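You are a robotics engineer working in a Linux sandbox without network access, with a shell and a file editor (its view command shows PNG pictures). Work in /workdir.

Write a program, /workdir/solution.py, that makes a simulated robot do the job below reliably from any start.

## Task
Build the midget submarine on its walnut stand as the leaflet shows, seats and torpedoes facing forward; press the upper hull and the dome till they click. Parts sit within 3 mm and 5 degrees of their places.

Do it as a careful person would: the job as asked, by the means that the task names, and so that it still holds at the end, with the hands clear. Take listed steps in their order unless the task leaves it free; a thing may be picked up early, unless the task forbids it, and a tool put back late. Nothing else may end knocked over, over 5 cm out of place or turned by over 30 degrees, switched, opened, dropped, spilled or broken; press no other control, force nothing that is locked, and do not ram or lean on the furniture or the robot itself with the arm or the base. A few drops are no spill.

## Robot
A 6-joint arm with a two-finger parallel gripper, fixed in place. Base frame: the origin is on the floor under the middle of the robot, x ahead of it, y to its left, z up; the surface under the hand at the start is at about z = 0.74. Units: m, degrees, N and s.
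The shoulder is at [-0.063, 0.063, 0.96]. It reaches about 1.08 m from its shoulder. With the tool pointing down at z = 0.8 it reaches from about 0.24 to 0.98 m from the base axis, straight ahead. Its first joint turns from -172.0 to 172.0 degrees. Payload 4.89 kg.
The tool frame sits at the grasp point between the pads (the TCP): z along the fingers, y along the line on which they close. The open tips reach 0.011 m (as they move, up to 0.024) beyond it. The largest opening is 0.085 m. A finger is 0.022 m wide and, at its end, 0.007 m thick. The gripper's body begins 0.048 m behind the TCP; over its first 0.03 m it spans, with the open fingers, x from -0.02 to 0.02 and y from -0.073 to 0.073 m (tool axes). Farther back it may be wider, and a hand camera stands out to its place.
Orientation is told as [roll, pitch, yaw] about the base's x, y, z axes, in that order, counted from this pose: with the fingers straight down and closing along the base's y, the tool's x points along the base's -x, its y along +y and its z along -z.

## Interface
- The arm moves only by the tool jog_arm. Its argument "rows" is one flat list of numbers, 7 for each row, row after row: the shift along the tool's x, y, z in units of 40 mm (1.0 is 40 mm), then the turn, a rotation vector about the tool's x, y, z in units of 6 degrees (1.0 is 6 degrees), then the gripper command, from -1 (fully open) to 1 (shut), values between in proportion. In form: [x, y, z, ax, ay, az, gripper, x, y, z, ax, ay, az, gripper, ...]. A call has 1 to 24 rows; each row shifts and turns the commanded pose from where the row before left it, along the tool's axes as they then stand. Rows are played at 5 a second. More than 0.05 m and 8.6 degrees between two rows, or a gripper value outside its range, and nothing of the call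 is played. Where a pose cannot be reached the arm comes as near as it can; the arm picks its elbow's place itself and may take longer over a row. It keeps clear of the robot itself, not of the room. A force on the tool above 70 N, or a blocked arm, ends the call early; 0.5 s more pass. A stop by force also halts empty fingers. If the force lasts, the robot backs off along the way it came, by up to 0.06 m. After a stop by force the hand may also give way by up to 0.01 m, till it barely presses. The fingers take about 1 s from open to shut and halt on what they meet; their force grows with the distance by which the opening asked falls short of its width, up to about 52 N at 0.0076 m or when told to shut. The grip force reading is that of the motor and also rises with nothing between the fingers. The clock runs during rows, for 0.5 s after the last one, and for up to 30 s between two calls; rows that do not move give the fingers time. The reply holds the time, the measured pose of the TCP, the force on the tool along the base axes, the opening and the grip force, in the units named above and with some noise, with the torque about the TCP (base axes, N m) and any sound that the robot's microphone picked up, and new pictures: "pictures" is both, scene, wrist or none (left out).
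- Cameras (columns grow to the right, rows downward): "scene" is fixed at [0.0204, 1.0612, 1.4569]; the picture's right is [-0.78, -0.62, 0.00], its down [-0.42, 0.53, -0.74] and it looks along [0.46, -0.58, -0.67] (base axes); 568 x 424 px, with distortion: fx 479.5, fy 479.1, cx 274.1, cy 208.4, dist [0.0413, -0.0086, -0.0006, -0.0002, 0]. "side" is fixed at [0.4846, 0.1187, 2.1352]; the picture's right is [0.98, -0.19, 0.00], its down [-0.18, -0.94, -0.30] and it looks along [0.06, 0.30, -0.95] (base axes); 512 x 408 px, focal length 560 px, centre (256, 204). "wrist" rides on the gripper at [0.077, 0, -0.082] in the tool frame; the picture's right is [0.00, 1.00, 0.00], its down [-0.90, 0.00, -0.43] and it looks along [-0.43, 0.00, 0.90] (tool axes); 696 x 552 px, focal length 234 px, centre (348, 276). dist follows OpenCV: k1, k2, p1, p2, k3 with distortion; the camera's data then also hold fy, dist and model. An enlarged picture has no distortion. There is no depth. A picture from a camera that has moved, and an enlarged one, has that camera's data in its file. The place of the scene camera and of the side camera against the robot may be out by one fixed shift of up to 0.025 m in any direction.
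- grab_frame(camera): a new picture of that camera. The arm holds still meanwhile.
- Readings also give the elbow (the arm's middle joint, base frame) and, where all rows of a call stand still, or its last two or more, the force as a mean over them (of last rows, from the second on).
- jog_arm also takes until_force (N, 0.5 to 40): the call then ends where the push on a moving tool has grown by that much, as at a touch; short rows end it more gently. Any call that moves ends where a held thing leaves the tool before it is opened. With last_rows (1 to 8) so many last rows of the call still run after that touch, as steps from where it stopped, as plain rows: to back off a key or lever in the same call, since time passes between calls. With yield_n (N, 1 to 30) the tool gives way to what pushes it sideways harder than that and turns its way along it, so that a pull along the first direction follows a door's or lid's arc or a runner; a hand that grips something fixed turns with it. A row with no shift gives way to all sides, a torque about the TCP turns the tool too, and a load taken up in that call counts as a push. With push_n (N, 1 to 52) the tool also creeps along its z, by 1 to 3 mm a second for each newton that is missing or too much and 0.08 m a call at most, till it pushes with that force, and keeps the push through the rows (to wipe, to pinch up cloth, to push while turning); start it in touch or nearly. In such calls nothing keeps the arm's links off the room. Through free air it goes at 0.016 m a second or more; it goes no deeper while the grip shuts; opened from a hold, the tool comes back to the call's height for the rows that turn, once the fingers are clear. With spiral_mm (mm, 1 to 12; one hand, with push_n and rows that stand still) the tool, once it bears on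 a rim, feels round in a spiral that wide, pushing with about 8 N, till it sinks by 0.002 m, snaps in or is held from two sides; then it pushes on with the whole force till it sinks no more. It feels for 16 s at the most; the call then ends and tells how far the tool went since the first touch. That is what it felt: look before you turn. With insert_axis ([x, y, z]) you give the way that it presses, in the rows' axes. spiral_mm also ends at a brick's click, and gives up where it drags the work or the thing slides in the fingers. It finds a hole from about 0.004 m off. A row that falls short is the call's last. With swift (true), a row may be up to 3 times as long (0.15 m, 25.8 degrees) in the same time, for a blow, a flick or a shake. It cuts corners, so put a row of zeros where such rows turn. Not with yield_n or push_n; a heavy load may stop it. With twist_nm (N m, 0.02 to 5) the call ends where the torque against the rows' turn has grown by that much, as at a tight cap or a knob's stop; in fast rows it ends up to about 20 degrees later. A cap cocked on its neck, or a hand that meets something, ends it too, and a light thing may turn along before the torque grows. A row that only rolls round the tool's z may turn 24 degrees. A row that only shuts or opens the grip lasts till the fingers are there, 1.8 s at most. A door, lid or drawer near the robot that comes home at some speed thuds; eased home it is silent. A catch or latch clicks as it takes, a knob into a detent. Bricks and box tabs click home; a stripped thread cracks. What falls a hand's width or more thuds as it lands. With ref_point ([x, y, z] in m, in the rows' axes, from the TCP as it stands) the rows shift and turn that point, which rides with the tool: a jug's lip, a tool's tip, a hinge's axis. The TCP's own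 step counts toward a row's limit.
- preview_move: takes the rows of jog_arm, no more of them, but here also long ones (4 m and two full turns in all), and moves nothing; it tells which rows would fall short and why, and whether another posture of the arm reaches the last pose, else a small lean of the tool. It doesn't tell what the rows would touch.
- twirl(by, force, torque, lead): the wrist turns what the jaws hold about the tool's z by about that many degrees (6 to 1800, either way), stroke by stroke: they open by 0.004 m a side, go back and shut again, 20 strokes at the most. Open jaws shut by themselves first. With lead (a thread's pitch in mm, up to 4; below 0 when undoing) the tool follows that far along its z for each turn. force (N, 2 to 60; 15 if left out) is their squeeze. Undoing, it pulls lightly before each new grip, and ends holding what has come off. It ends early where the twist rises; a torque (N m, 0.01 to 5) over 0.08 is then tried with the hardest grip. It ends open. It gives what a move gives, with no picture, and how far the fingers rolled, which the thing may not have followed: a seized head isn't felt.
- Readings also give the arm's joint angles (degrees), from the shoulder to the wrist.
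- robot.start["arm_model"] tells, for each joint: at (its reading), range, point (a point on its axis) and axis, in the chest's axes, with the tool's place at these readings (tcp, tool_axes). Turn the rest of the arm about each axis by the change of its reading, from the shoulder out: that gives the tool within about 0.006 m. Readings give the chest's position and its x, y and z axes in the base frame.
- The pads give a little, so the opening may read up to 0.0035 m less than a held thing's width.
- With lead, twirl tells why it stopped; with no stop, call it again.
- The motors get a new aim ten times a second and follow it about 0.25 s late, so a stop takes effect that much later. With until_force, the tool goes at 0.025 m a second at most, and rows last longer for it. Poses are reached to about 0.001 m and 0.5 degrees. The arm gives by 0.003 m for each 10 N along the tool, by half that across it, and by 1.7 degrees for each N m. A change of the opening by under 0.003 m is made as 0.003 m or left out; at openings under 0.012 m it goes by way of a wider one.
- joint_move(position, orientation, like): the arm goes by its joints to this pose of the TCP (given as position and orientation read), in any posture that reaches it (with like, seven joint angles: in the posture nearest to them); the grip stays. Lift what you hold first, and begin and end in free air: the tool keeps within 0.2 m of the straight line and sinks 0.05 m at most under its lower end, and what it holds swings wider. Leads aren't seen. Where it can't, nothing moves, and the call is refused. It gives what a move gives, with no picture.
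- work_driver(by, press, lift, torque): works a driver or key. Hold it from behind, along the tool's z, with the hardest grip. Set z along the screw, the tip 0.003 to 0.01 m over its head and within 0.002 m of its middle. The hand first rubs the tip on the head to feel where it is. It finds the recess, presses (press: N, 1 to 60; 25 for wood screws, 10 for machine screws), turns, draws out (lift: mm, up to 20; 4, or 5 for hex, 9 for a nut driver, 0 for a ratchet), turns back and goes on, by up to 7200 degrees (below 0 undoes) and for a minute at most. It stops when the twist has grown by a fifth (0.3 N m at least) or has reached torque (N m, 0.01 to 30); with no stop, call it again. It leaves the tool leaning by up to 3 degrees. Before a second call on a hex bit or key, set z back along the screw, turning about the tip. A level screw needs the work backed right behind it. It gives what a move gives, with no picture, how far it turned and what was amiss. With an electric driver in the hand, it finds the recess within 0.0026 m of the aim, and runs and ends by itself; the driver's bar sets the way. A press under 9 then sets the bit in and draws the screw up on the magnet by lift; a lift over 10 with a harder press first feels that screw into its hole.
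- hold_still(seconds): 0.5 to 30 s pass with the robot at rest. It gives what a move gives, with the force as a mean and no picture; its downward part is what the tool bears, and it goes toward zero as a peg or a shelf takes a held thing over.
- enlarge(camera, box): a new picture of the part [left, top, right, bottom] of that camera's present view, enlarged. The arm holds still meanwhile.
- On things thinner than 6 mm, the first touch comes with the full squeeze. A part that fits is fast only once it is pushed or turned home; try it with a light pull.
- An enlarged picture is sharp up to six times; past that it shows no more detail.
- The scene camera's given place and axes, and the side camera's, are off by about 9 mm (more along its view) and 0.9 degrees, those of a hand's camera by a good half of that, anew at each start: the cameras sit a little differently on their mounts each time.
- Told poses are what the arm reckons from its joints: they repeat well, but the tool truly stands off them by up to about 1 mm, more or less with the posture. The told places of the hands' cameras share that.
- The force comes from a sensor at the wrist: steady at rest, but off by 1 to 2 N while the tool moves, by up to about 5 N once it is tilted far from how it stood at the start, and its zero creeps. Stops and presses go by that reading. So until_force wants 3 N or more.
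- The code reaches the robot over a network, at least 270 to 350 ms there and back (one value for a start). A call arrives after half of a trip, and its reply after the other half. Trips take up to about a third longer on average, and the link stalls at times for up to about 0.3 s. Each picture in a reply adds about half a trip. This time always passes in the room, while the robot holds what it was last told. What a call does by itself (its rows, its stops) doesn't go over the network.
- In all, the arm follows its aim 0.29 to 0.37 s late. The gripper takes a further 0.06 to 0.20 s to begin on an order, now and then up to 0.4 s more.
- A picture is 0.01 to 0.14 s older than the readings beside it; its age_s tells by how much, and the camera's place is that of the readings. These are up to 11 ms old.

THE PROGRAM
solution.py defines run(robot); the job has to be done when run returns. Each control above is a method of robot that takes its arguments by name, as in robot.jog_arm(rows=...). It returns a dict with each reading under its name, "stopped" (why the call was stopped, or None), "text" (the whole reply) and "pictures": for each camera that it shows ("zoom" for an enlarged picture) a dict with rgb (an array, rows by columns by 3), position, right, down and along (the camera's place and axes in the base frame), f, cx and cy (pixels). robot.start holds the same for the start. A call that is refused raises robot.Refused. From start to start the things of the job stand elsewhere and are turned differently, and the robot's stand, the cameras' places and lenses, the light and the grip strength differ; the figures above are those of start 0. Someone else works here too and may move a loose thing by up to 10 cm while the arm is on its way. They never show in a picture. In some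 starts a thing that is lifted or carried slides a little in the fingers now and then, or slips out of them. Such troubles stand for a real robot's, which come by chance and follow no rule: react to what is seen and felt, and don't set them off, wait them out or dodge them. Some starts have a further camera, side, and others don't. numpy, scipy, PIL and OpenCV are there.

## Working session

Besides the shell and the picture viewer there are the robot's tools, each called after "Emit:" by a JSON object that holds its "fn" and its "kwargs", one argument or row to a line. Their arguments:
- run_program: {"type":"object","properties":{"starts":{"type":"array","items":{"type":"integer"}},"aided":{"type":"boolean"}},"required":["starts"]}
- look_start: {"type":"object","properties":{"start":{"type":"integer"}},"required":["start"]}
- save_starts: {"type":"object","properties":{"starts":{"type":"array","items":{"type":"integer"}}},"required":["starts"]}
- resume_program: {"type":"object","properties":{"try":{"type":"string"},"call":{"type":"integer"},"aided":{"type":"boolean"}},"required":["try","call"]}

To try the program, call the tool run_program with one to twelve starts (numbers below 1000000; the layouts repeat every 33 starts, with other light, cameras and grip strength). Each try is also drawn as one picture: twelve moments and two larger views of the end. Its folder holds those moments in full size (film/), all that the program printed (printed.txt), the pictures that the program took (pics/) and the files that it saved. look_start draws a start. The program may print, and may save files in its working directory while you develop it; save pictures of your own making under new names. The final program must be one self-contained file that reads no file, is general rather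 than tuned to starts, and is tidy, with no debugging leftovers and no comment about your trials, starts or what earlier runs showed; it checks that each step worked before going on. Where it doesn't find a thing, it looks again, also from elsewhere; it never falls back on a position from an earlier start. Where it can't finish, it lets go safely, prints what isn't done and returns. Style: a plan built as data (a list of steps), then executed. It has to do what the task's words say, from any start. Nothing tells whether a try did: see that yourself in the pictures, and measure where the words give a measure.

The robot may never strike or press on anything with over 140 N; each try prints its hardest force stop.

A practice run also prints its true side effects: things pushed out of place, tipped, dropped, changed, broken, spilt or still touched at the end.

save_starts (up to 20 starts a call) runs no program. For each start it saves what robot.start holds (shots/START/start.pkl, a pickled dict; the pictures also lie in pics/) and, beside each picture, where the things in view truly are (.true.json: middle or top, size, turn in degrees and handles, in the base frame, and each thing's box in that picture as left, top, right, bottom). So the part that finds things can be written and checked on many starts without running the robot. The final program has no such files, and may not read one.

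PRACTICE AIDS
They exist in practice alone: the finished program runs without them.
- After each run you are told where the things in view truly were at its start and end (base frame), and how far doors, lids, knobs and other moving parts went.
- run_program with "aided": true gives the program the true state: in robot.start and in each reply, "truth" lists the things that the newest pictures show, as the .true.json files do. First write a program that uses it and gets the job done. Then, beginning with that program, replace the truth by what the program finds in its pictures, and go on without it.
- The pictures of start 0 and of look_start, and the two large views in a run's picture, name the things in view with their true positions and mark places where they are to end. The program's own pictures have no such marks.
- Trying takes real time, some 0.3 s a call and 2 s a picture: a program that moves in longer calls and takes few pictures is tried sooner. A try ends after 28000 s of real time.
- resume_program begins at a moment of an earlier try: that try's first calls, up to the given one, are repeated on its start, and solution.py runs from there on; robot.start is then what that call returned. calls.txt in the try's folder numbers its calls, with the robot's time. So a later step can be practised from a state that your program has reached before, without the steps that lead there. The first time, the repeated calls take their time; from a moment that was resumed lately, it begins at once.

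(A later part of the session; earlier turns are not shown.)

```bash
cd /workdir; ls; ls src dev; wc -l src/*.py solution.py dev/sol.py; cat build.sh
```

```text
build.sh
dev
pics
runs
shots
solution.py
src
start0
dev:
__pycache__
bycall.py
cal.py
cal9.pkl
col.pkl
colours.py
d_stand.py
data.py
dims.py
e.py
ed.py
ends.py
fitdims.py
fits.pkl
kin.py
labels.pkl
lib.py
look.py
m1.py
m2.py
m3.py
m4.py
mc.py
meas.py
p.sh
presheet.py
q.sh
sheet.py
show.py
sol.py
solution_dev.py
solution_sab.py
solution_sab_035.py
solution_v033.py
t10.py
t11.py
t12.py
t13.py
t14.py
t15.py
t16.py
t17.py
t18.py
t19.py
t2.py
t20.py
t21.py
t22.py
t23.py
t24.py
t25.py
t26.py
t27.py
t28.py
t29.py
t3.py
t4.py
t5.py
t6.py
t7.py
t8.py
t9.py
t_cal.py
t_cal2.py
t_cov.py
t_loc.py
t_loc2.py
t_plan.py
t_search.py
tools.py
tubes.py
v1.py
views9.pkl
wrap.py

src:
00_head.py
10_geom.py
20_kit.py
30_arm.py
40_camera.py
50_fit.py
55_search.py
58_ground.py
60_plan.py
65_world.py
70_holds.py
75_pilot.py
80_scout.py
85_hands.py
90_build.py
    18 src/00_head.py
   265 src/10_geom.py
   191 src/20_kit.py
   182 src/30_arm.py
   198 src/40_camera.py
   106 src/50_fit.py
   327 src/55_search.py
    69 src/58_ground.py
    81 src/60_plan.py
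   109 src/65_world.py
   260 src/70_holds.py
    96 src/75_pilot.py
   326 src/80_scout.py
   198 src/85_hands.py
   170 src/90_build.py
  2551 solution.py
  2596 dev/sol.py
  7743 total
#!/bin/bash
# concatenates src into dev/sol.py (for development) 
cd /workdir; cat src/*.py > dev/sol.py
```

```bash
cd /workdir; cat src/70_holds.py
```

```text
# ---------------------------------------------------------------- choosing how to hold a part

FRONT_CELL, FRONT_CORNER = 0.5, np.array([-70.0, 0.0])
FAIR_BITE, CORNER_BITE = 1.8, 3.0
CORNER = 9.3  # how far off their middle the pads take a part that only their corners can get at
SIDE_ROOM = 5.0  # what the hand likes to have between itself and anything tall beside it
REGRASP_COST, HARD = 5.0, 18.0
HOVER = 32.0  # how far back along the fingers the hand waits before it takes a part


@lru_cache(maxsize=None)
def hand_front(opening, margin):
    """Over the tool's x and |y|: how far along its z the hand reaches, kept clear by a margin."""
    x, y = np.meshgrid(np.arange(380), np.arange(180), indexing="ij")
    cells = (np.stack([x, y], -1) + 0.5) * FRONT_CELL + FRONT_CORNER
    front = np.full(x.shape, -1e4, np.float32)
    for solid in gripper(opening).solids:
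        under = ((cells >= solid.low[:2]) & (cells <= solid.high[:2])).all(-1)
        lift = np.where(np.abs(solid.normals[:, 2]) < 1e-6, 1e-6, solid.normals[:, 2])
        levels = -(cells[under] @ solid.normals[:, :2].T + solid.offsets) / lift
        top, bottom = levels[:, lift > 0].min(1), levels[:, lift < 0].max(1)
        front[under] = np.maximum(front[under], np.where(top >= bottom, top, -1e4))
    if not margin:
        return front

    def widened(front, by):
        return cv2.dilate(front, np.ones((2 * round(by / FRONT_CELL) + 1,) * 2)) + 0.7 * by

    return np.maximum(widened(front, margin), widened(np.where(front < -45, front, -1e4), 4 * margin))


def advance(tools, points, front):
    """How far each tool may go along its z before the hand meets a point."""
    room = np.full(len(tools), 99.0)
    for first in range(0, len(tools) if len(points) else 0, 100):
        some = tools[first:first + 100].astype(np.float32)
        local = (points.astype(np.float32) - some[:, None, :3, 3]) @ some[:, :3, :3]
        i = np.clip((local[..., 0] - FRONT_CORNER[0]) / FRONT_CELL, 0, front.shape[0] - 1).astype(int)
        j = np.minimum(np.abs(local[..., 1]) / FRONT_CELL, front.shape[1] - 1).astype(int)
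        room[first:first + 100] = (local[..., 2] - front[i, j]).min(1)
    return room


def along_z(tools, distances):
    tools = tools.copy()
    tools[..., :3, 3] += tools[..., :3, 2] * np.asarray(distances)[..., None]
    return tools


# The tool's frames about a part, with the span by which the TCP may go on from each: from the least
# that bites on a corner, by way of the least that bites fairly, to the most that is of use.
Holds = namedtuple("Holds", "frames width least fair most cost")


def holds_by(kind, grips, asides=(0, -CORNER, CORNER)):
    rows = []
    for axis, width, patches, cost in grips:
        centre, tip = np.mean([patch.mean(0) for patch in patches], 0), tip_depth(width)
        corner_cost = 0.3 if kind.axle is None else 2.0
        wider = kind.fine_skin[np.abs((kind.fine_skin - centre) @ axis) > width / 2 + 0.7]
        for degrees, flip, aside in itertools.product(range(0, 360, 15), (0, 180), asides):
            tool = shift(centre) @ swing(Y, axis) @ turn(Y, degrees) @ turn(Z, flip) @ shift(aside, 0, 0)
            depths = [local[np.abs(local[:, 0]) < 10.5, 2] for local in (carry(inverse(tool), patch) for patch in patches)]
            if all(map(len, depths)):
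                corner, first, last = np.max([np.percentile(some, (0, 10, 100)) for some in depths], 0)
                least = min(corner + CORNER_BITE, first + FAIR_BITE) - tip
                most = min(np.clip(last + 1, first + 7, first + 18) - tip,
                           advance(tool[None], wider, hand_front(round(width), 0))[0] - 0.6,
                           advance(tool[None], kind.fine_skin, hand_front(min(round(width + 2.5), 85), 0))[0] - 0.6)
                if most >= least:
                    rows.append((tool, width, least, first + FAIR_BITE - tip, most, cost + abs(aside) / CORNER * corner_cost))
    return Holds(*map(np.array, zip(*rows)))


@lru_cache(maxsize=None)
def holds_of(kind):
    return holds_by(kind, kind.grips)


def pinches(thing):
    """Makeshift grips on whatever stands out farthest to two sides of a part as it lies."""
    skin = thing.kind.fine_skin
    x, y, _ = thing.pose[:3, np.ptp(skin, axis=0).argmax()]
    for yaw in np.degrees(np.arctan2(y, x)) + np.arange(0, 180, 15):
        axis = carry(turn(Z, yaw), X) @ thing.pose[:3, :3]
        along = skin @ axis - ((skin @ axis).max() + (skin @ axis).min()) / 2
        patches = [(skin - np.outer(along, axis))[side * along > along.max() - 1] for side in SIDES]
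        if along.max() < FULL_OPENING / 2 - 3:
            yield Grip(axis, 2 * along.max(), patches, 2 + 3 * cdist(*patches).min() / along.max())


Rating = namedtuple("Rating", "cost depth opening")


def rate_holds(bench, linkage, thing, holds, poses, jaws, way=-Z):
    """For each pose of a part and each hold: the cost, the depth and the opening of the free hand.

    The part comes or leaves along the way.
    """
    tools = poses[:, None] @ holds.frames
    rating = Rating(*np.full((3, *tools.shape[:2]), np.inf))
    tilt = np.degrees(np.arccos(np.clip(-tools[..., 2, 2], -1, 1)))
    i, h = np.nonzero(tilt < 80)
    tools, tilt = tools[i, h], tilt[i, h]
    deepest = along_z(tools, holds.most[h])
    _, slack, housings = linkage.solve(deepest)
    housings = np.concatenate([housings, housings[:, :3] - HOVER * tools[:, None, :3, 2]], 1)
    possible = (linkage.reaches(deepest, 2) & linkage.reaches(along_z(tools, holds.least[h] - jaws.retreat), 2)
                & linkage.reaches(shift(-30 * way) @ deepest, 2))
    possible[possible] = bench.clearance(housings[possible], 80, thing).min(1, initial=80) > 72
    camera_ahead = np.maximum(tools[:, :2, 0] @ way[:2], 0)
    camera_under = np.maximum(-tools[:, 2, 0] - 0.77, 0)
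    base = (holds.cost[h] + (tilt / 32) ** 2 + (tilt / 62) ** 8 + np.exp(-np.maximum(slack, 0) / 8)
            + 1.5 * camera_ahead + 60 * camera_under)
    over_ground = -0.3 if thing.kind.thin else 0.7
    points = bench.obstacles(carry(poses[0], thing.kind.shape.middle), thing)
    for width in np.unique(holds.width):
        rows = np.flatnonzero(possible & (holds.width[h] == width))
        shut = np.minimum.reduce([advance(shift(-back * way) @ tools[rows], points, hand_front(round(width), 1))
                                  for back in (0, 10)] + [holds.most[h[rows]]])
        roomy = advance(tools[rows], points, hand_front(min(round(width + 4), FULL_OPENING), SIDE_ROOM)) + SIDE_ROOM
        for gap, extra in jaws.gaps if len(rows) else ():
            opening = min(round(width + 2 * gap), FULL_OPENING)
            depth = np.minimum(shut, advance(tools[rows], points, hand_front(opening, 1)))
            corners = np.r_[gripper(opening).corners, gripper(round(width)).corners]
            placed = corners @ tools[rows, :3, :3].transpose(0, 2, 1) + deepest[rows, None, :3, 3]
            above = placed[..., 2] - ground_level(bench.mat, placed) - np.where(corners[:, 2] < -45, 6, over_ground)
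            depth = np.minimum(depth, holds.most[h[rows]] - above.min(1) / tools[rows, 2, 2])
            spare = depth - holds.fair[h[rows]]
            cramped = np.clip((depth - roomy) / 60, 0, 0.17)
            cost = base[rows] + extra + cramped + (np.maximum(5 - spare, 0) / 4) ** 2 + 5 * (spare < 0)
            cost[depth < holds.least[h[rows]]] = np.inf
            better = cost < rating.cost[i[rows], h[rows]]
            for column, values in zip(rating, (cost, depth, np.full(len(rows), opening))):
                column[i[rows[better]], h[rows[better]]] = values[better]
    return rating


# What the free jaws need: a choice of (room on each side of the part, cost), and a run back along the fingers.
Jaws = namedtuple("Jaws", "gaps retreat")
PICK = Jaws(((5, 0), (2.5, 0.5), (1.3, 2)), 30)
PICK_ANEW = Jaws(PICK.gaps[:2], 30)
RELEASE = Jaws(((3, 0), (1.8, 0.3)), 12)
BERTH = box((-200, 180), (-25, 105), 0)
LEANS = [carry(turn(axis, degrees), -Z) for axis in (X, Y, -X, -Y) for degrees in (15, 30, 45, 60, 90)]

# One carry of a part: where it is taken to be, the hold with its width and the bite that it can spare, where
# it goes (None for any free spot), and the openings before and after.
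Carry = namedtuple("Carry", "source hold width spare goal opening release final cost")


def variants(kind, pose, degrees=10):
    """Poses that differ only by a turn about the part's axle, one of them with its y level."""
    if kind.axle is None:
        return [pose]
    R, across = pose[:3, :3], np.cross(kind.axle, Y)
    if abs(R[2] @ kind.axle) < 0.99:
        pose = pose @ turn(kind.axle, np.degrees(np.arctan2(-R[2] @ Y, R[2] @ across)))
    return [pose @ turn(kind.axle, roll) for roll in np.arange(0, 360, degrees)]


def steady_downs(kind):
    """The sides on which a part may be set down. A thin plate gives little hold lying flat, so it may be stood on its foot."""
    return [down for down, margin in sorted(kind.footings, key=lambda footing: -footing[1])[:6] if margin > 14] + [-Z] * kind.thin


def lay_bys(bench, thing, downs):
    """For a few free spots on the mat, the poses in which a part would lie there with these sides down."""
    kind, pitch = thing.kind, 4.0
    cells = mat_cells(bench.mat, pitch)

    def cell_of(points):
        index = (carry(inverse(bench.mat), points)[..., :2] + MAT[:2]) / pitch
        return tuple(np.clip(index[..., k], 0, cells.shape[1 - k] - 1).astype(int) for k in (1, 0))

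    free = np.pad(np.ones(np.subtract(cells.shape[:2], 2), np.uint8), 1)
    taken = [other.points for other in bench.others()]
    for points in taken + [carry(stand.pose, BERTH) for stand in bench.things if stand.kind is STAND]:
        cv2.fillConvexPoly(free, cv2.convexHull(np.int32(cell_of(points)[::-1]).T), 0)
    room = pitch * cv2.distanceTransform(free, cv2.DIST_L2, 5)
    worth = np.minimum(room, 70) - np.abs(np.linalg.norm(cells[..., :2], axis=2) - 700) / 12
    found = []
    for _ in range(3):
        spot = cells[np.unravel_index(worth.argmax(), worth.shape)]
        worth[np.linalg.norm(cells - spot, axis=2) < 110] = -np.inf
        poses = [shift(spot + Z * ((kind.outermost - kind.shape.middle) @ down).max()) @ turn(Z, yaw)
                 @ swing(down, -Z) @ shift(-kind.shape.middle) for down in downs for yaw in range(0, 360, 15)]
        if poses := [pose for pose in poses if room[cell_of(carry(pose, kind.coarse_skin))].min() > 8]:
            found.append(np.array(poses))
    return found


def misgivings(bench, tools, whim):
    """Added costs of taking a part with the tool in these poses.

    Poses like those that have missed cost more, and the whim adds chance, so that what has failed is
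    not chosen again and again.
    """
    cost = whim * np.sin(2 * np.sum(tools[..., :3, 1:3] * RANDOM.normal(size=(3, 2)), (-2, -1))) ** 2
    for miss in bench.misses:
        unlike = 2 - np.abs(tools[..., :3, 1] @ miss[:3, 1]) - tools[..., :3, 2] @ miss[:3, 2]
        cost += 2 * np.exp(-unlike / 0.08) * (np.linalg.norm(tools[..., :3, 3] - miss[:3, 3], axis=-1) < 40)
    return cost


def plan_carry(bench, linkage, thing, goals, way, whim=0.0):
    """The first carry of the cheapest way to one of the goals.

    Where the hand cannot turn the part far enough in one go, it is laid down and taken anew; where
    that is hard too, it is set down aslant so that it rights itself.
    """
    def rate(poses, *how):
        return rate_holds(bench, linkage, thing, holds, poses, *how)

    def cheapest(option):
        return (take.cost.min(0) + option[0].min(0)).min()

    kind, holds = thing.kind, holds_of(thing.kind)
    sources = np.array(variants(kind, thing.pose))
    take, put = rate(sources, PICK), rate(goals, RELEASE, way)
    take.cost[:] += misgivings(bench, sources[:, None] @ holds.frames, whim)
    if take.cost.min() == np.inf:
        return plan_rescue(bench, linkage, thing, whim)
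    options = [(put.cost, put, goals, True)]
    if cheapest(options[0]) > REGRASP_COST + 1:
        stages = [(rate(poses, PICK_ANEW), poses) for poses in lay_bys(bench, thing, steady_downs(kind))]
        onward = put.cost.min(0)
        for _ in range(3):
            costs = [rating.cost + REGRASP_COST + (rating.cost + onward).min(1, keepdims=True) for rating, _ in stages]
            onward = np.min([onward] + [cost.min(0) for cost in costs], axis=0)
        options += [(cost, *stage, False) for cost, stage in zip(costs, stages)]
    if min(map(cheapest, options)) > HARD:
        margin = max([0] + [margin for down, margin in kind.footings if down[2] < -0.99])
        for poses in lay_bys(bench, thing, LEANS):
            rating, lean = rate(poses, PICK_ANEW), np.degrees(np.arccos(poses[:, 2, 2:3]))
            options.append((rating.cost + REGRASP_COST + lean / 7 + 30 * (lean > margin - 8), rating, poses, False))
    cost, put, goals, final = min(options, key=cheapest)
    turned = np.arccos(np.clip((np.einsum("aij,bij->ab", sources[:, :3, :3], goals[:, :3, :3]) - 1) / 2, -1, 1))
    facing = (sources[:, None] @ holds.frames)[..., :3, 0] @ bench.mat[:3, 1]
    total = (take.cost + 0.15 * facing)[:, None] + cost + 0.1 * turned[..., None]
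    s, g, h = np.unravel_index(total.argmin(), total.shape)
    if total[s, g, h] == np.inf:
        return plan_rescue(bench, linkage, thing, whim)
    depth = min(take.depth[s, h], put.depth[g, h])
    return Carry(sources[s], along_z(holds.frames[h], depth), holds.width[h], depth - holds.fair[h], goals[g],
                 take.opening[s, h], put.opening[g, h], final, total[s, g, h])


def plan_rescue(bench, linkage, thing, whim):
    """A carry that just draws a part out of a tight spot, by any grip at all."""
    holds = holds_by(thing.kind, [*thing.kind.grips, *pinches(thing)], CORNER * np.arange(-2, 3))
    take = rate_holds(bench, linkage, thing, holds, thing.pose[None], PICK, np.zeros(3))
    cost = take.cost[0] + misgivings(bench, thing.pose @ holds.frames, whim)
    if cost[h := cost.argmin()] == np.inf:
        raise Trouble("there is no way to hold it")
    depth = take.depth[0, h]
    return Carry(thing.pose, along_z(holds.frames[h], depth), holds.width[h], depth - holds.fair[h], None,
                 take.opening[0, h], None, False, cost[h])
```

```bash
cd /workdir; cat src/90_build.py src/60_plan.py src/65_world.py
```

```text
# ---------------------------------------------------------------- carrying out the plan

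TRIES_PER_STEP = 12
TOLERANCE = (2.4, 4.0)
MOST_HEEL = 1.5
SNAGS = (Trouble, ValueError, IndexError, cv2.error)


class Builder:
    """Works through the steps of the plan."""

    def __init__(self, scout):
        self.scout, self.fitter, self.bench, self.arm = scout, Fitter(scout), scout.bench, scout.arm
        self.done, self.clicks_before, self.tries = {}, {}, Counter()
        self.surveyed, self.focus = False, None

    def left(self):
        return [step for step in PLAN if step.label not in self.done]

    def silent(self, step):
        """Whether the step's click is still to be heard."""
        return bool(step.click) and self.arm.clicks == self.clicks_before.setdefault(step.label, self.arm.clicks)

    def flaws(self):
        """What is amiss with the finished boat."""
        hull = self.done[LOWER_HULL.name]
        seated = LOWER_HULL.same(hull.pose, hull.carrier.pose @ shift(BOAT_PLACE), 3, 5)
        return [f"the click of the {step.label}" for step in PLAN if self.silent(step)] + ["the boat's seating"] * (not seated)

    def build(self):
        """Goes on till the plan is done and reviewed, or one step has failed too often; returns what is not done."""
        while True:
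            step = next(iter(self.left()), None)
            label = step.label if step else "last look"
            self.tries[label] += 1
            if self.tries[label] > TRIES_PER_STEP:
                return [step.label for step in self.left()] or [label]
            try:
                if not self.surveyed:
                    self.fitter.withdraw()
                    self.scout.take_stock(self.focus)
                if not self.surveyed or not step or step.kind is UPPER_HULL:
                    self.review()
                self.surveyed = True
                if not step:
                    return self.flaws()
                self.advance(step)
            except SNAGS as snag:
                print(f"{label}: {snag}")
                self.surveyed, self.focus = False, np.r_[self.arm.pose[:2, 3], self.bench.mat[2, 3] + 20]

    def advance(self, step):
        """Carries the step's part once: to its place or, if it has to be turned over, to a spot on the mat."""
        bench, fitter = self.bench, self.fitter
        carrier = bench.one(step.carrier)
        loose = [thing for thing in bench.things if thing.kind is step.kind and not thing.carrier]
        if not carrier or not loose:
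            raise Trouble(f"the {(step.kind if carrier else step.carrier).name} is not in sight")
        place = carrier.pose @ shift(step.place)
        if step.kind is LOWER_HULL:
            self.make_room(Thing(LOWER_HULL, place))
        part = min(loose, key=lambda thing: apart(thing.pose, place)[0])
        bed = part.points
        if not step.kind.same(part.pose, place, 6, 10) or not self.check(step, part, carrier):
            self.scout.examine(part)
            self.clicks_before[step.label] = self.arm.clicks
            goals = np.array([goal for twin in step.kind.twins for goal in variants(step.kind, place @ twin, 2.5)])
            whim = max(self.tries[step.label] - 3, 0)
            plan = plan_carry(bench, self.arm.linkage, part, goals, place[:3, :3] @ step.way, whim)
            if not plan.final:
                return fitter.carry_aside(part, plan)
            fitter.take(part, plan)
            fitter.insert(step, carrier, inverse(carrier.pose) @ plan.goal)
            fitter.let_go(plan.release)
        if self.silent(step):
            fitter.click(carrier.pose @ shift(step.place) @ shift(step.click))
            self.tries[step.label, "press"] += 1
        if not self.check(step, part, carrier):
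            raise Trouble("it does not sit in its place")
        if self.silent(step) and self.tries[step.label, "press"] < 3:
            raise Trouble("it has not clicked")
        part.carrier, self.done[step.label] = carrier, part
        carrier.riders.append(part)
        if step.kind in (LOWER_HULL, UPPER_HULL):
            self.scout.uncover(bed)

    def make_room(self, hull):
        """Carries the loose parts aside that would be hard to get at under the hull."""
        def cost(part):
            return rate_holds(bench, linkage, part, holds_of(part.kind), np.array(variants(part.kind, part.pose)), PICK).cost.min()

        bench, linkage = self.bench, self.arm.linkage
        for part in [thing for thing in bench.things if thing.kind.small and not thing.carrier]:
            if LOWER_HULL.shape.clearance(carry(inverse(hull.pose), part.points), 70).min() < 70:
                bench.things.append(hull)
                hampered = cost(part)
                bench.things.remove(hull)
                if hampered > cost(part) + 1.2:
                    self.scout.examine(part)
                    spots = lay_bys(bench, part, [-part.pose[2, :3], *steady_downs(part.kind)])
                    goals = spots[self.tries[LOWER_HULL.name] % len(spots) - 1]
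                    self.fitter.carry_aside(part, plan_carry(bench, linkage, part, goals, -Z))

    def sits(self, step, part, carrier, views):
        """Whether the views show the part in its place."""
        place = carrier.pose @ shift(step.place)
        found = self.scout.confirm(part, place, views)
        if found.support > 0.4 and found.length > 25:
            part.move(found.pose)
            return step.kind.same(part.pose, place, *TOLERANCE)
        return False

    def check(self, step, part, carrier):
        """Whether a close look shows the part in its place."""
        views = self.scout.close_ups(padded(part.points, 8), 2, *part.family)
        self.scout.align(carrier, views)
        return self.sits(step, part, carrier, views)

    def review(self):
        """Looks over all that is mounted: rights the boat, and takes up anew what has left its place."""
        scout, stand, hull = self.scout, self.bench.one(STAND), self.done.get(LOWER_HULL.name)
        if not hull:
            return
        for _ in range(4):
            views = scout.close_ups(np.concatenate([thing.points for thing in stand.family]), 4, *stand.family)
            hull.move(scout.measure(hull, views).pose)
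            if abs(90 - angle(hull.pose[:3, 1], Z)) < MOST_HEEL or self.tries["righting"] > 5:
                break
            self.tries["righting"] += 1
            self.fitter.right(hull)
        shut_in = [step.label for step in PLAN if step.place[2] == POCKET_FLOOR and UPPER_HULL.name in self.done]
        for step in PLAN:
            part = self.done.get(step.label)
            if part and step.kind not in (LOWER_HULL, UPPER_HULL) and step.label not in shut_in:
                pose = part.pose
                in_place = self.sits(step, part, part.carrier, views)
                part.move(pose)
                if not in_place and not self.check(step, part, part.carrier):
                    self.undo(part)
                    raise Trouble(f"the {step.label} has left its place")

    def undo(self, part):
        """Counts a part, and all that was mounted on it, as loose again."""
        part.carrier.riders.remove(part)
        for thing in part.family:
            self.done = {label: other for label, other in self.done.items() if other is not thing}
            thing.carrier, thing.riders = None, []

    def retire(self):
        """Lets go of whatever is held and raises the hand clear of the work."""
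        with contextlib.suppress(*SNAGS):
            self.fitter.withdraw()
            pilot = self.scout.pilot
            pilot.travel(pilot.raised(self.arm.pose, self.bench.mat[2, 3] + 230))


def run(robot):
    arm = Arm(robot)
    camera = Camera(arm)
    try:
        bench = Bench(find_mat(arm, camera))
    except Trouble as trouble:
        print(f"Nothing is done: {trouble}.")
        return
    builder = Builder(Scout(camera, Pilot(arm, bench)))
    left = builder.build()
    builder.retire()
    print(f"Not done: {', '.join(left)}." if left else "The submarine is built.")


# ---------------------------------------------------------------- the plan

# The pads close along an axis to a width; the patches, drawn midway between them, are where they have to bear.
Grip = namedtuple("Grip", "axis width patches cost")


def grip(axis, x, y, z, cost=0.0):
    """A grip across a box: the pads close along the axis, on the box's two faces."""
    corners = box(x, y, z)
    patch = np.stack(np.meshgrid(*np.linspace(corners.min(0), corners.max(0), 11).T), -1).reshape(-1, 3)
    return Grip(axis, np.ptp(corners @ axis), [patch - np.outer((patch - patch.mean(0)) @ axis, axis)], cost)


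def half_turn(axis, through=(0, 0, 0)):
    return about(through, turn(axis, 180))


STAND = Kind("stand", stand, tips=False)
NAMEPLATE = Kind("nameplate", nameplate,
                 [grip(Y, 10, 2.04, (3, 22.5)), grip(X, 35, 1.5, (2.5, 22.5), 3), grip(X, 35, 2, (15, 19), 3),
                  grip(Z, 10, 1, (0, 23.4), 3)], [half_turn(Z)])
LOWER_HULL = Kind("lower hull", lower_hull, [grip(Y, (2, 22), 24, (-12, -3))])
UPPER_HULL = Kind("upper hull", upper_hull,
                  [grip(Y, (-3, 17), 5, (27, 32.5)), grip(Y, (0, 20), 24, (3, 6), 3),
                   grip(Z, (-96, -86), 0, (0, 23.8), 3), grip(Z, (112, 122), 6, (0, 26.8), 3)])
MOTOR = Kind("motor", motor,
             [grip(X, 10.55, 6, (14, 25)), grip(Y, 7, 10.55, (18.55, 18.55), 0.5), grip(X, 11.6, 12, (1, 13)),
              grip(Y, 11, 12.6, (1, 13)), grip(Z, 8, 0, (0, 29.1), 1)], [half_turn(Z)])
ENGINE = Kind("engine", engine,
              [grip(Y, 12, 12.6, (1, 22)), grip(X, 17.6, 12, (1, 22), 0.2), grip(Z, 12, 5, (0, 27.4), 1)], [half_turn(Z)])
BATTERY = Kind("battery", battery,
               [grip(Y, 13, 12.6, (1, 24)), grip(X, 13.6, 12, (1, 24), 0.2), grip(Z, 13, 12, (0, 24.5), 1)], [half_turn(Z)])
SEAT = Kind("seat", seat,
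            [grip(Y, (-9.5, 8.5), 10.55, (16, 21)), grip(Y, 10, 12.6, (1, 15.5)), grip(X, 10.55, 12, (1, 15.5), 0.2)])
BULKHEAD = Kind("bulkhead", bulkhead,
                [grip(Y, 2, 19.5, (13, 18)), grip(X, 2.15, 12, (2, 28), 1), grip(Z, 1.5, 5, (0, 31.85), 2)], [half_turn(Z)])
FIN = Kind("tail fin", fin,
           [grip(Y, 12, 6.45, (1, 10.5)), grip(X, 14, 6, (1, 10.5), 0.5), grip(Y, (-13, 1), 1.86, (13, 27), 1.5),
            grip(Z, (-13, -4), 1.5, (0, 33.7), 3)])
CASING = Kind("bow casing", casing,
              [grip(Y, (-15, 7), 8.93, (1, 12)), grip(Z, (-15, 7), 8, (0, 12.6), 0.5), grip(X, 30.85, 1.9, (1, 12), 1)])
TOWER = Kind("conning tower", tower,
             [grip(Y, (-8, 16), 15, (1, 31)), grip(Z, 5, 5, (0, 38), 2), grip(X, (-40.4, 42), 3, (1, 31), 2)])
MAST = Kind("air mast", mast, [grip(Y, 0, 8, (36.3, 39.7)), grip(Y, 0, 4.92, (15, 33))], axle=Z)
PERISCOPE = Kind("periscope", periscope, [grip(Y, 0, 5.48, (16, 34))], axle=Z)
DOME = Kind("dome", dome, [grip(Y, 0, 10.9, (1, 9))], axle=Z)
PROPELLER = Kind("propeller", propeller, [grip(Y, 5.5, 14.9, 0), grip(X, 6, 9, 9, 1)], [half_turn(Z)], axle=X)
TORPEDO = Kind("torpedo", torpedo, [grip(Y, (-3, 17), 9.08, 0)], axle=X)

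# The order in which things are looked for: the large and the plainly coloured first.
INVENTORY = (STAND, LOWER_HULL, UPPER_HULL, TORPEDO, TORPEDO, TOWER, BATTERY, BATTERY, MOTOR, ENGINE, SEAT, SEAT,
             NAMEPLATE, PROPELLER, BULKHEAD, BULKHEAD, CASING, FIN, DOME, MAST, PERISCOPE)

# A part goes to its place in the carrier's frame, along a way, for the last so many millimetres in a guide.
# Some have to be rocked home about a point, and some are pressed at a point till they click. The fin and
# the torpedoes are only laid on, since a push so far from the pillars would tip the boat.
Step = namedtuple("Step", "label kind carrier place depth way rock click push", defaults=(-Z, None, None, True))
PLAN = [
    Step("nameplate", NAMEPLATE, STAND, (0, -13.05, 19.3), 6.4),
    Step("lower hull", LOWER_HULL, STAND, BOAT_PLACE, 8.6, rock=(10, 0, -25.5)),
    Step("motor", MOTOR, LOWER_HULL, (-71, 0, POCKET_FLOOR), 12),
    Step("engine", ENGINE, LOWER_HULL, (-38, 0, POCKET_FLOOR), 12),
    Step("aft battery", BATTERY, LOWER_HULL, (63, 0, POCKET_FLOOR), 12),
    Step("fore battery", BATTERY, LOWER_HULL, (94, 0, POCKET_FLOOR), 12),
    Step("aft seat", SEAT, LOWER_HULL, (2, 0, POCKET_FLOOR), 12),
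    Step("fore seat", SEAT, LOWER_HULL, (27, 0, POCKET_FLOOR), 12),
    Step("aft bulkhead", BULKHEAD, LOWER_HULL, (-14.5, 0, POCKET_FLOOR), 12),
    Step("fore bulkhead", BULKHEAD, LOWER_HULL, (43.5, 0, POCKET_FLOOR), 12),
    Step("upper hull", UPPER_HULL, LOWER_HULL, (0, 0, 0), 20, click=(12, 0, 33.8)),
    Step("tail fin", FIN, UPPER_HULL, (-135, 0, 18), 7, push=False),
    Step("bow casing", CASING, UPPER_HULL, (92.9, 0, 26.8), 7),
    Step("conning tower", TOWER, UPPER_HULL, (12, 0, 26.8), 7),
    Step("air mast", MAST, TOWER, (-28, 0, 17.95), 13.9),
    Step("periscope", PERISCOPE, TOWER, (28, 0, 17.95), 13.9),
    Step("dome", DOME, TOWER, (0, 0, 31.85), 6.2, click=(0, 0, 20.85)),
    Step("propeller", PROPELLER, LOWER_HULL, (-171, 0, -2.1), 15, way=X),
    Step("port torpedo", TORPEDO, LOWER_HULL, (10, CRADLE_Y, -15.3), 10, push=False),
    Step("starboard torpedo", TORPEDO, LOWER_HULL, (10, -CRADLE_Y, -15.3), 10, push=False),
]


# ---------------------------------------------------------------- the bench as it is known

class Thing:
    """A thing on the bench; the parts that are mounted on it move along with it."""

    def __init__(self, kind, pose, worth=0.0):
        self.kind, self.pose, self.worth = kind, pose, worth
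        self.riders, self.carrier = [], None

    @property
    def root(self):
        return self.carrier.root if self.carrier else self

    @property
    def family(self):
        return [self] + [thing for rider in self.riders for thing in rider.family]

    def joined(self, things):
        """Some things as one kind of thing, in the frame of this one."""
        parts = [(thing.kind.shape, inverse(self.pose) @ thing.pose) for thing in things]
        return Kind(self.kind.name, lambda: [solid.moved(pose) for shape, pose in parts for solid in shape.solids],
                    tips=self.kind.tips)

    @property
    def points(self):
        return carry(self.pose, self.kind.outermost)

    @property
    def middle(self):
        return carry(self.pose, self.kind.shape.middle)

    def bears(self, place):
        """Whether a part is mounted at this place of its frame."""
        return any(apart(rider.pose, self.pose @ shift(place))[0] < 6 for rider in self.riders)

    def move(self, pose):
        pose = frame(spin(spin_vector(pose)), pose[:3, 3])
        for rider in self.riders:
            rider.move(pose @ inverse(self.pose) @ rider.pose)
        self.pose = pose


class Bench:
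    """The mat, the things, and the rests and the leaflet that are to be left alone."""

    def __init__(self, mat):
        self.mat, self.things, self.fixtures, self.leaflet = mat, [], [], None
        self.misses = []  # poses in which the tool has failed to take something
        self.add_fixture(Shape([Solid(box(*MAT[:2], (-MAT[2], 0)), "mat")]), mat)

    def add_fixture(self, shape, pose):
        self.fixtures.append(Thing(Kind("fixture", lambda: shape.solids), pose))

    def rest_at(self, point):
        return next((rest for rest in self.fixtures[1:] if rest.kind.shape.clearance(carry(inverse(rest.pose), [point]))[0] < 3), None)

    def one(self, kind):
        return next((thing for thing in self.things if thing.kind is kind), None)

    def missing(self):
        """The kinds of the things that are not on record, once for each."""
        return [kind for k, kind in enumerate(INVENTORY)
                if sum(thing.kind is kind for thing in self.things) < INVENTORY[:k + 1].count(kind)]

    def without(self, *things):
        bench = copy.copy(self)
        bench.things = [thing for thing in self.things if thing not in things]
        return bench

    def others(self, *left_out):
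        return [thing for thing in self.things + self.fixtures[1:] if thing not in left_out]

    def blockers(self, *left_out):
        return [(thing.kind.shape, thing.pose) for thing in self.others(*left_out)]

    def top(self):
        return max(thing.points[:, 2].max() for thing in self.things)

    def spikes(self, level):
        """Points on the small things and at the tips of the large ones, above a level."""
        points = np.concatenate([carry(thing.pose, thing.kind.coarse_skin) if thing.kind.small else thing.points
                                 for thing in self.things] + [np.zeros((0, 3))])
        return points[points[:, 2] > level]

    def obstacles(self, centre, *left_out):
        """Points on everything round a centre, close together where it is near."""
        rim = self.fixtures[0].kind.shape.lines[:2]
        points = [carry(self.mat, np.linspace(*rim, 300).reshape(-1, 3))]
        for thing in self.others(*left_out):
            near = thing.kind.shape.clearance(carry(inverse(thing.pose), [centre]), 70)[0] < 70
            fine = carry(thing.pose, thing.kind.fine_skin if near else np.zeros((0, 3)))
            points += [fine[np.linalg.norm(fine - centre, axis=1) < 70], carry(thing.pose, thing.kind.coarse_skin)]
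        points = np.concatenate(points)
        distance = np.linalg.norm(points - centre, axis=1)
        return points[(distance < 330) & (points[:, 2] > centre[2] - 60 + 0.3 * distance)]

    def clearance(self, points, limit, *left_out):
        """How far each point is from the nearest thing, wall or ground, up to the limit."""
        flat = points.reshape(-1, 3)
        walls = (WALLS - carry(inverse(self.mat), flat)[:, :2]).min(1, initial=limit)
        gaps = np.minimum(flat[:, 2] - ground_level(self.mat, flat), walls)
        for thing in self.others(*left_out):
            corners = thing.points
            rows = np.flatnonzero(flat[:, 2] < corners[:, 2].max() + limit)
            rows = rows[((flat[rows] > corners.min(0) - limit) & (flat[rows] < corners.max(0) + limit)).all(1)]
            gaps[rows] = np.minimum(gaps[rows], thing.kind.shape.clearance(carry(inverse(thing.pose), flat[rows]), limit))
        return gaps.reshape(points.shape[:-1])
```

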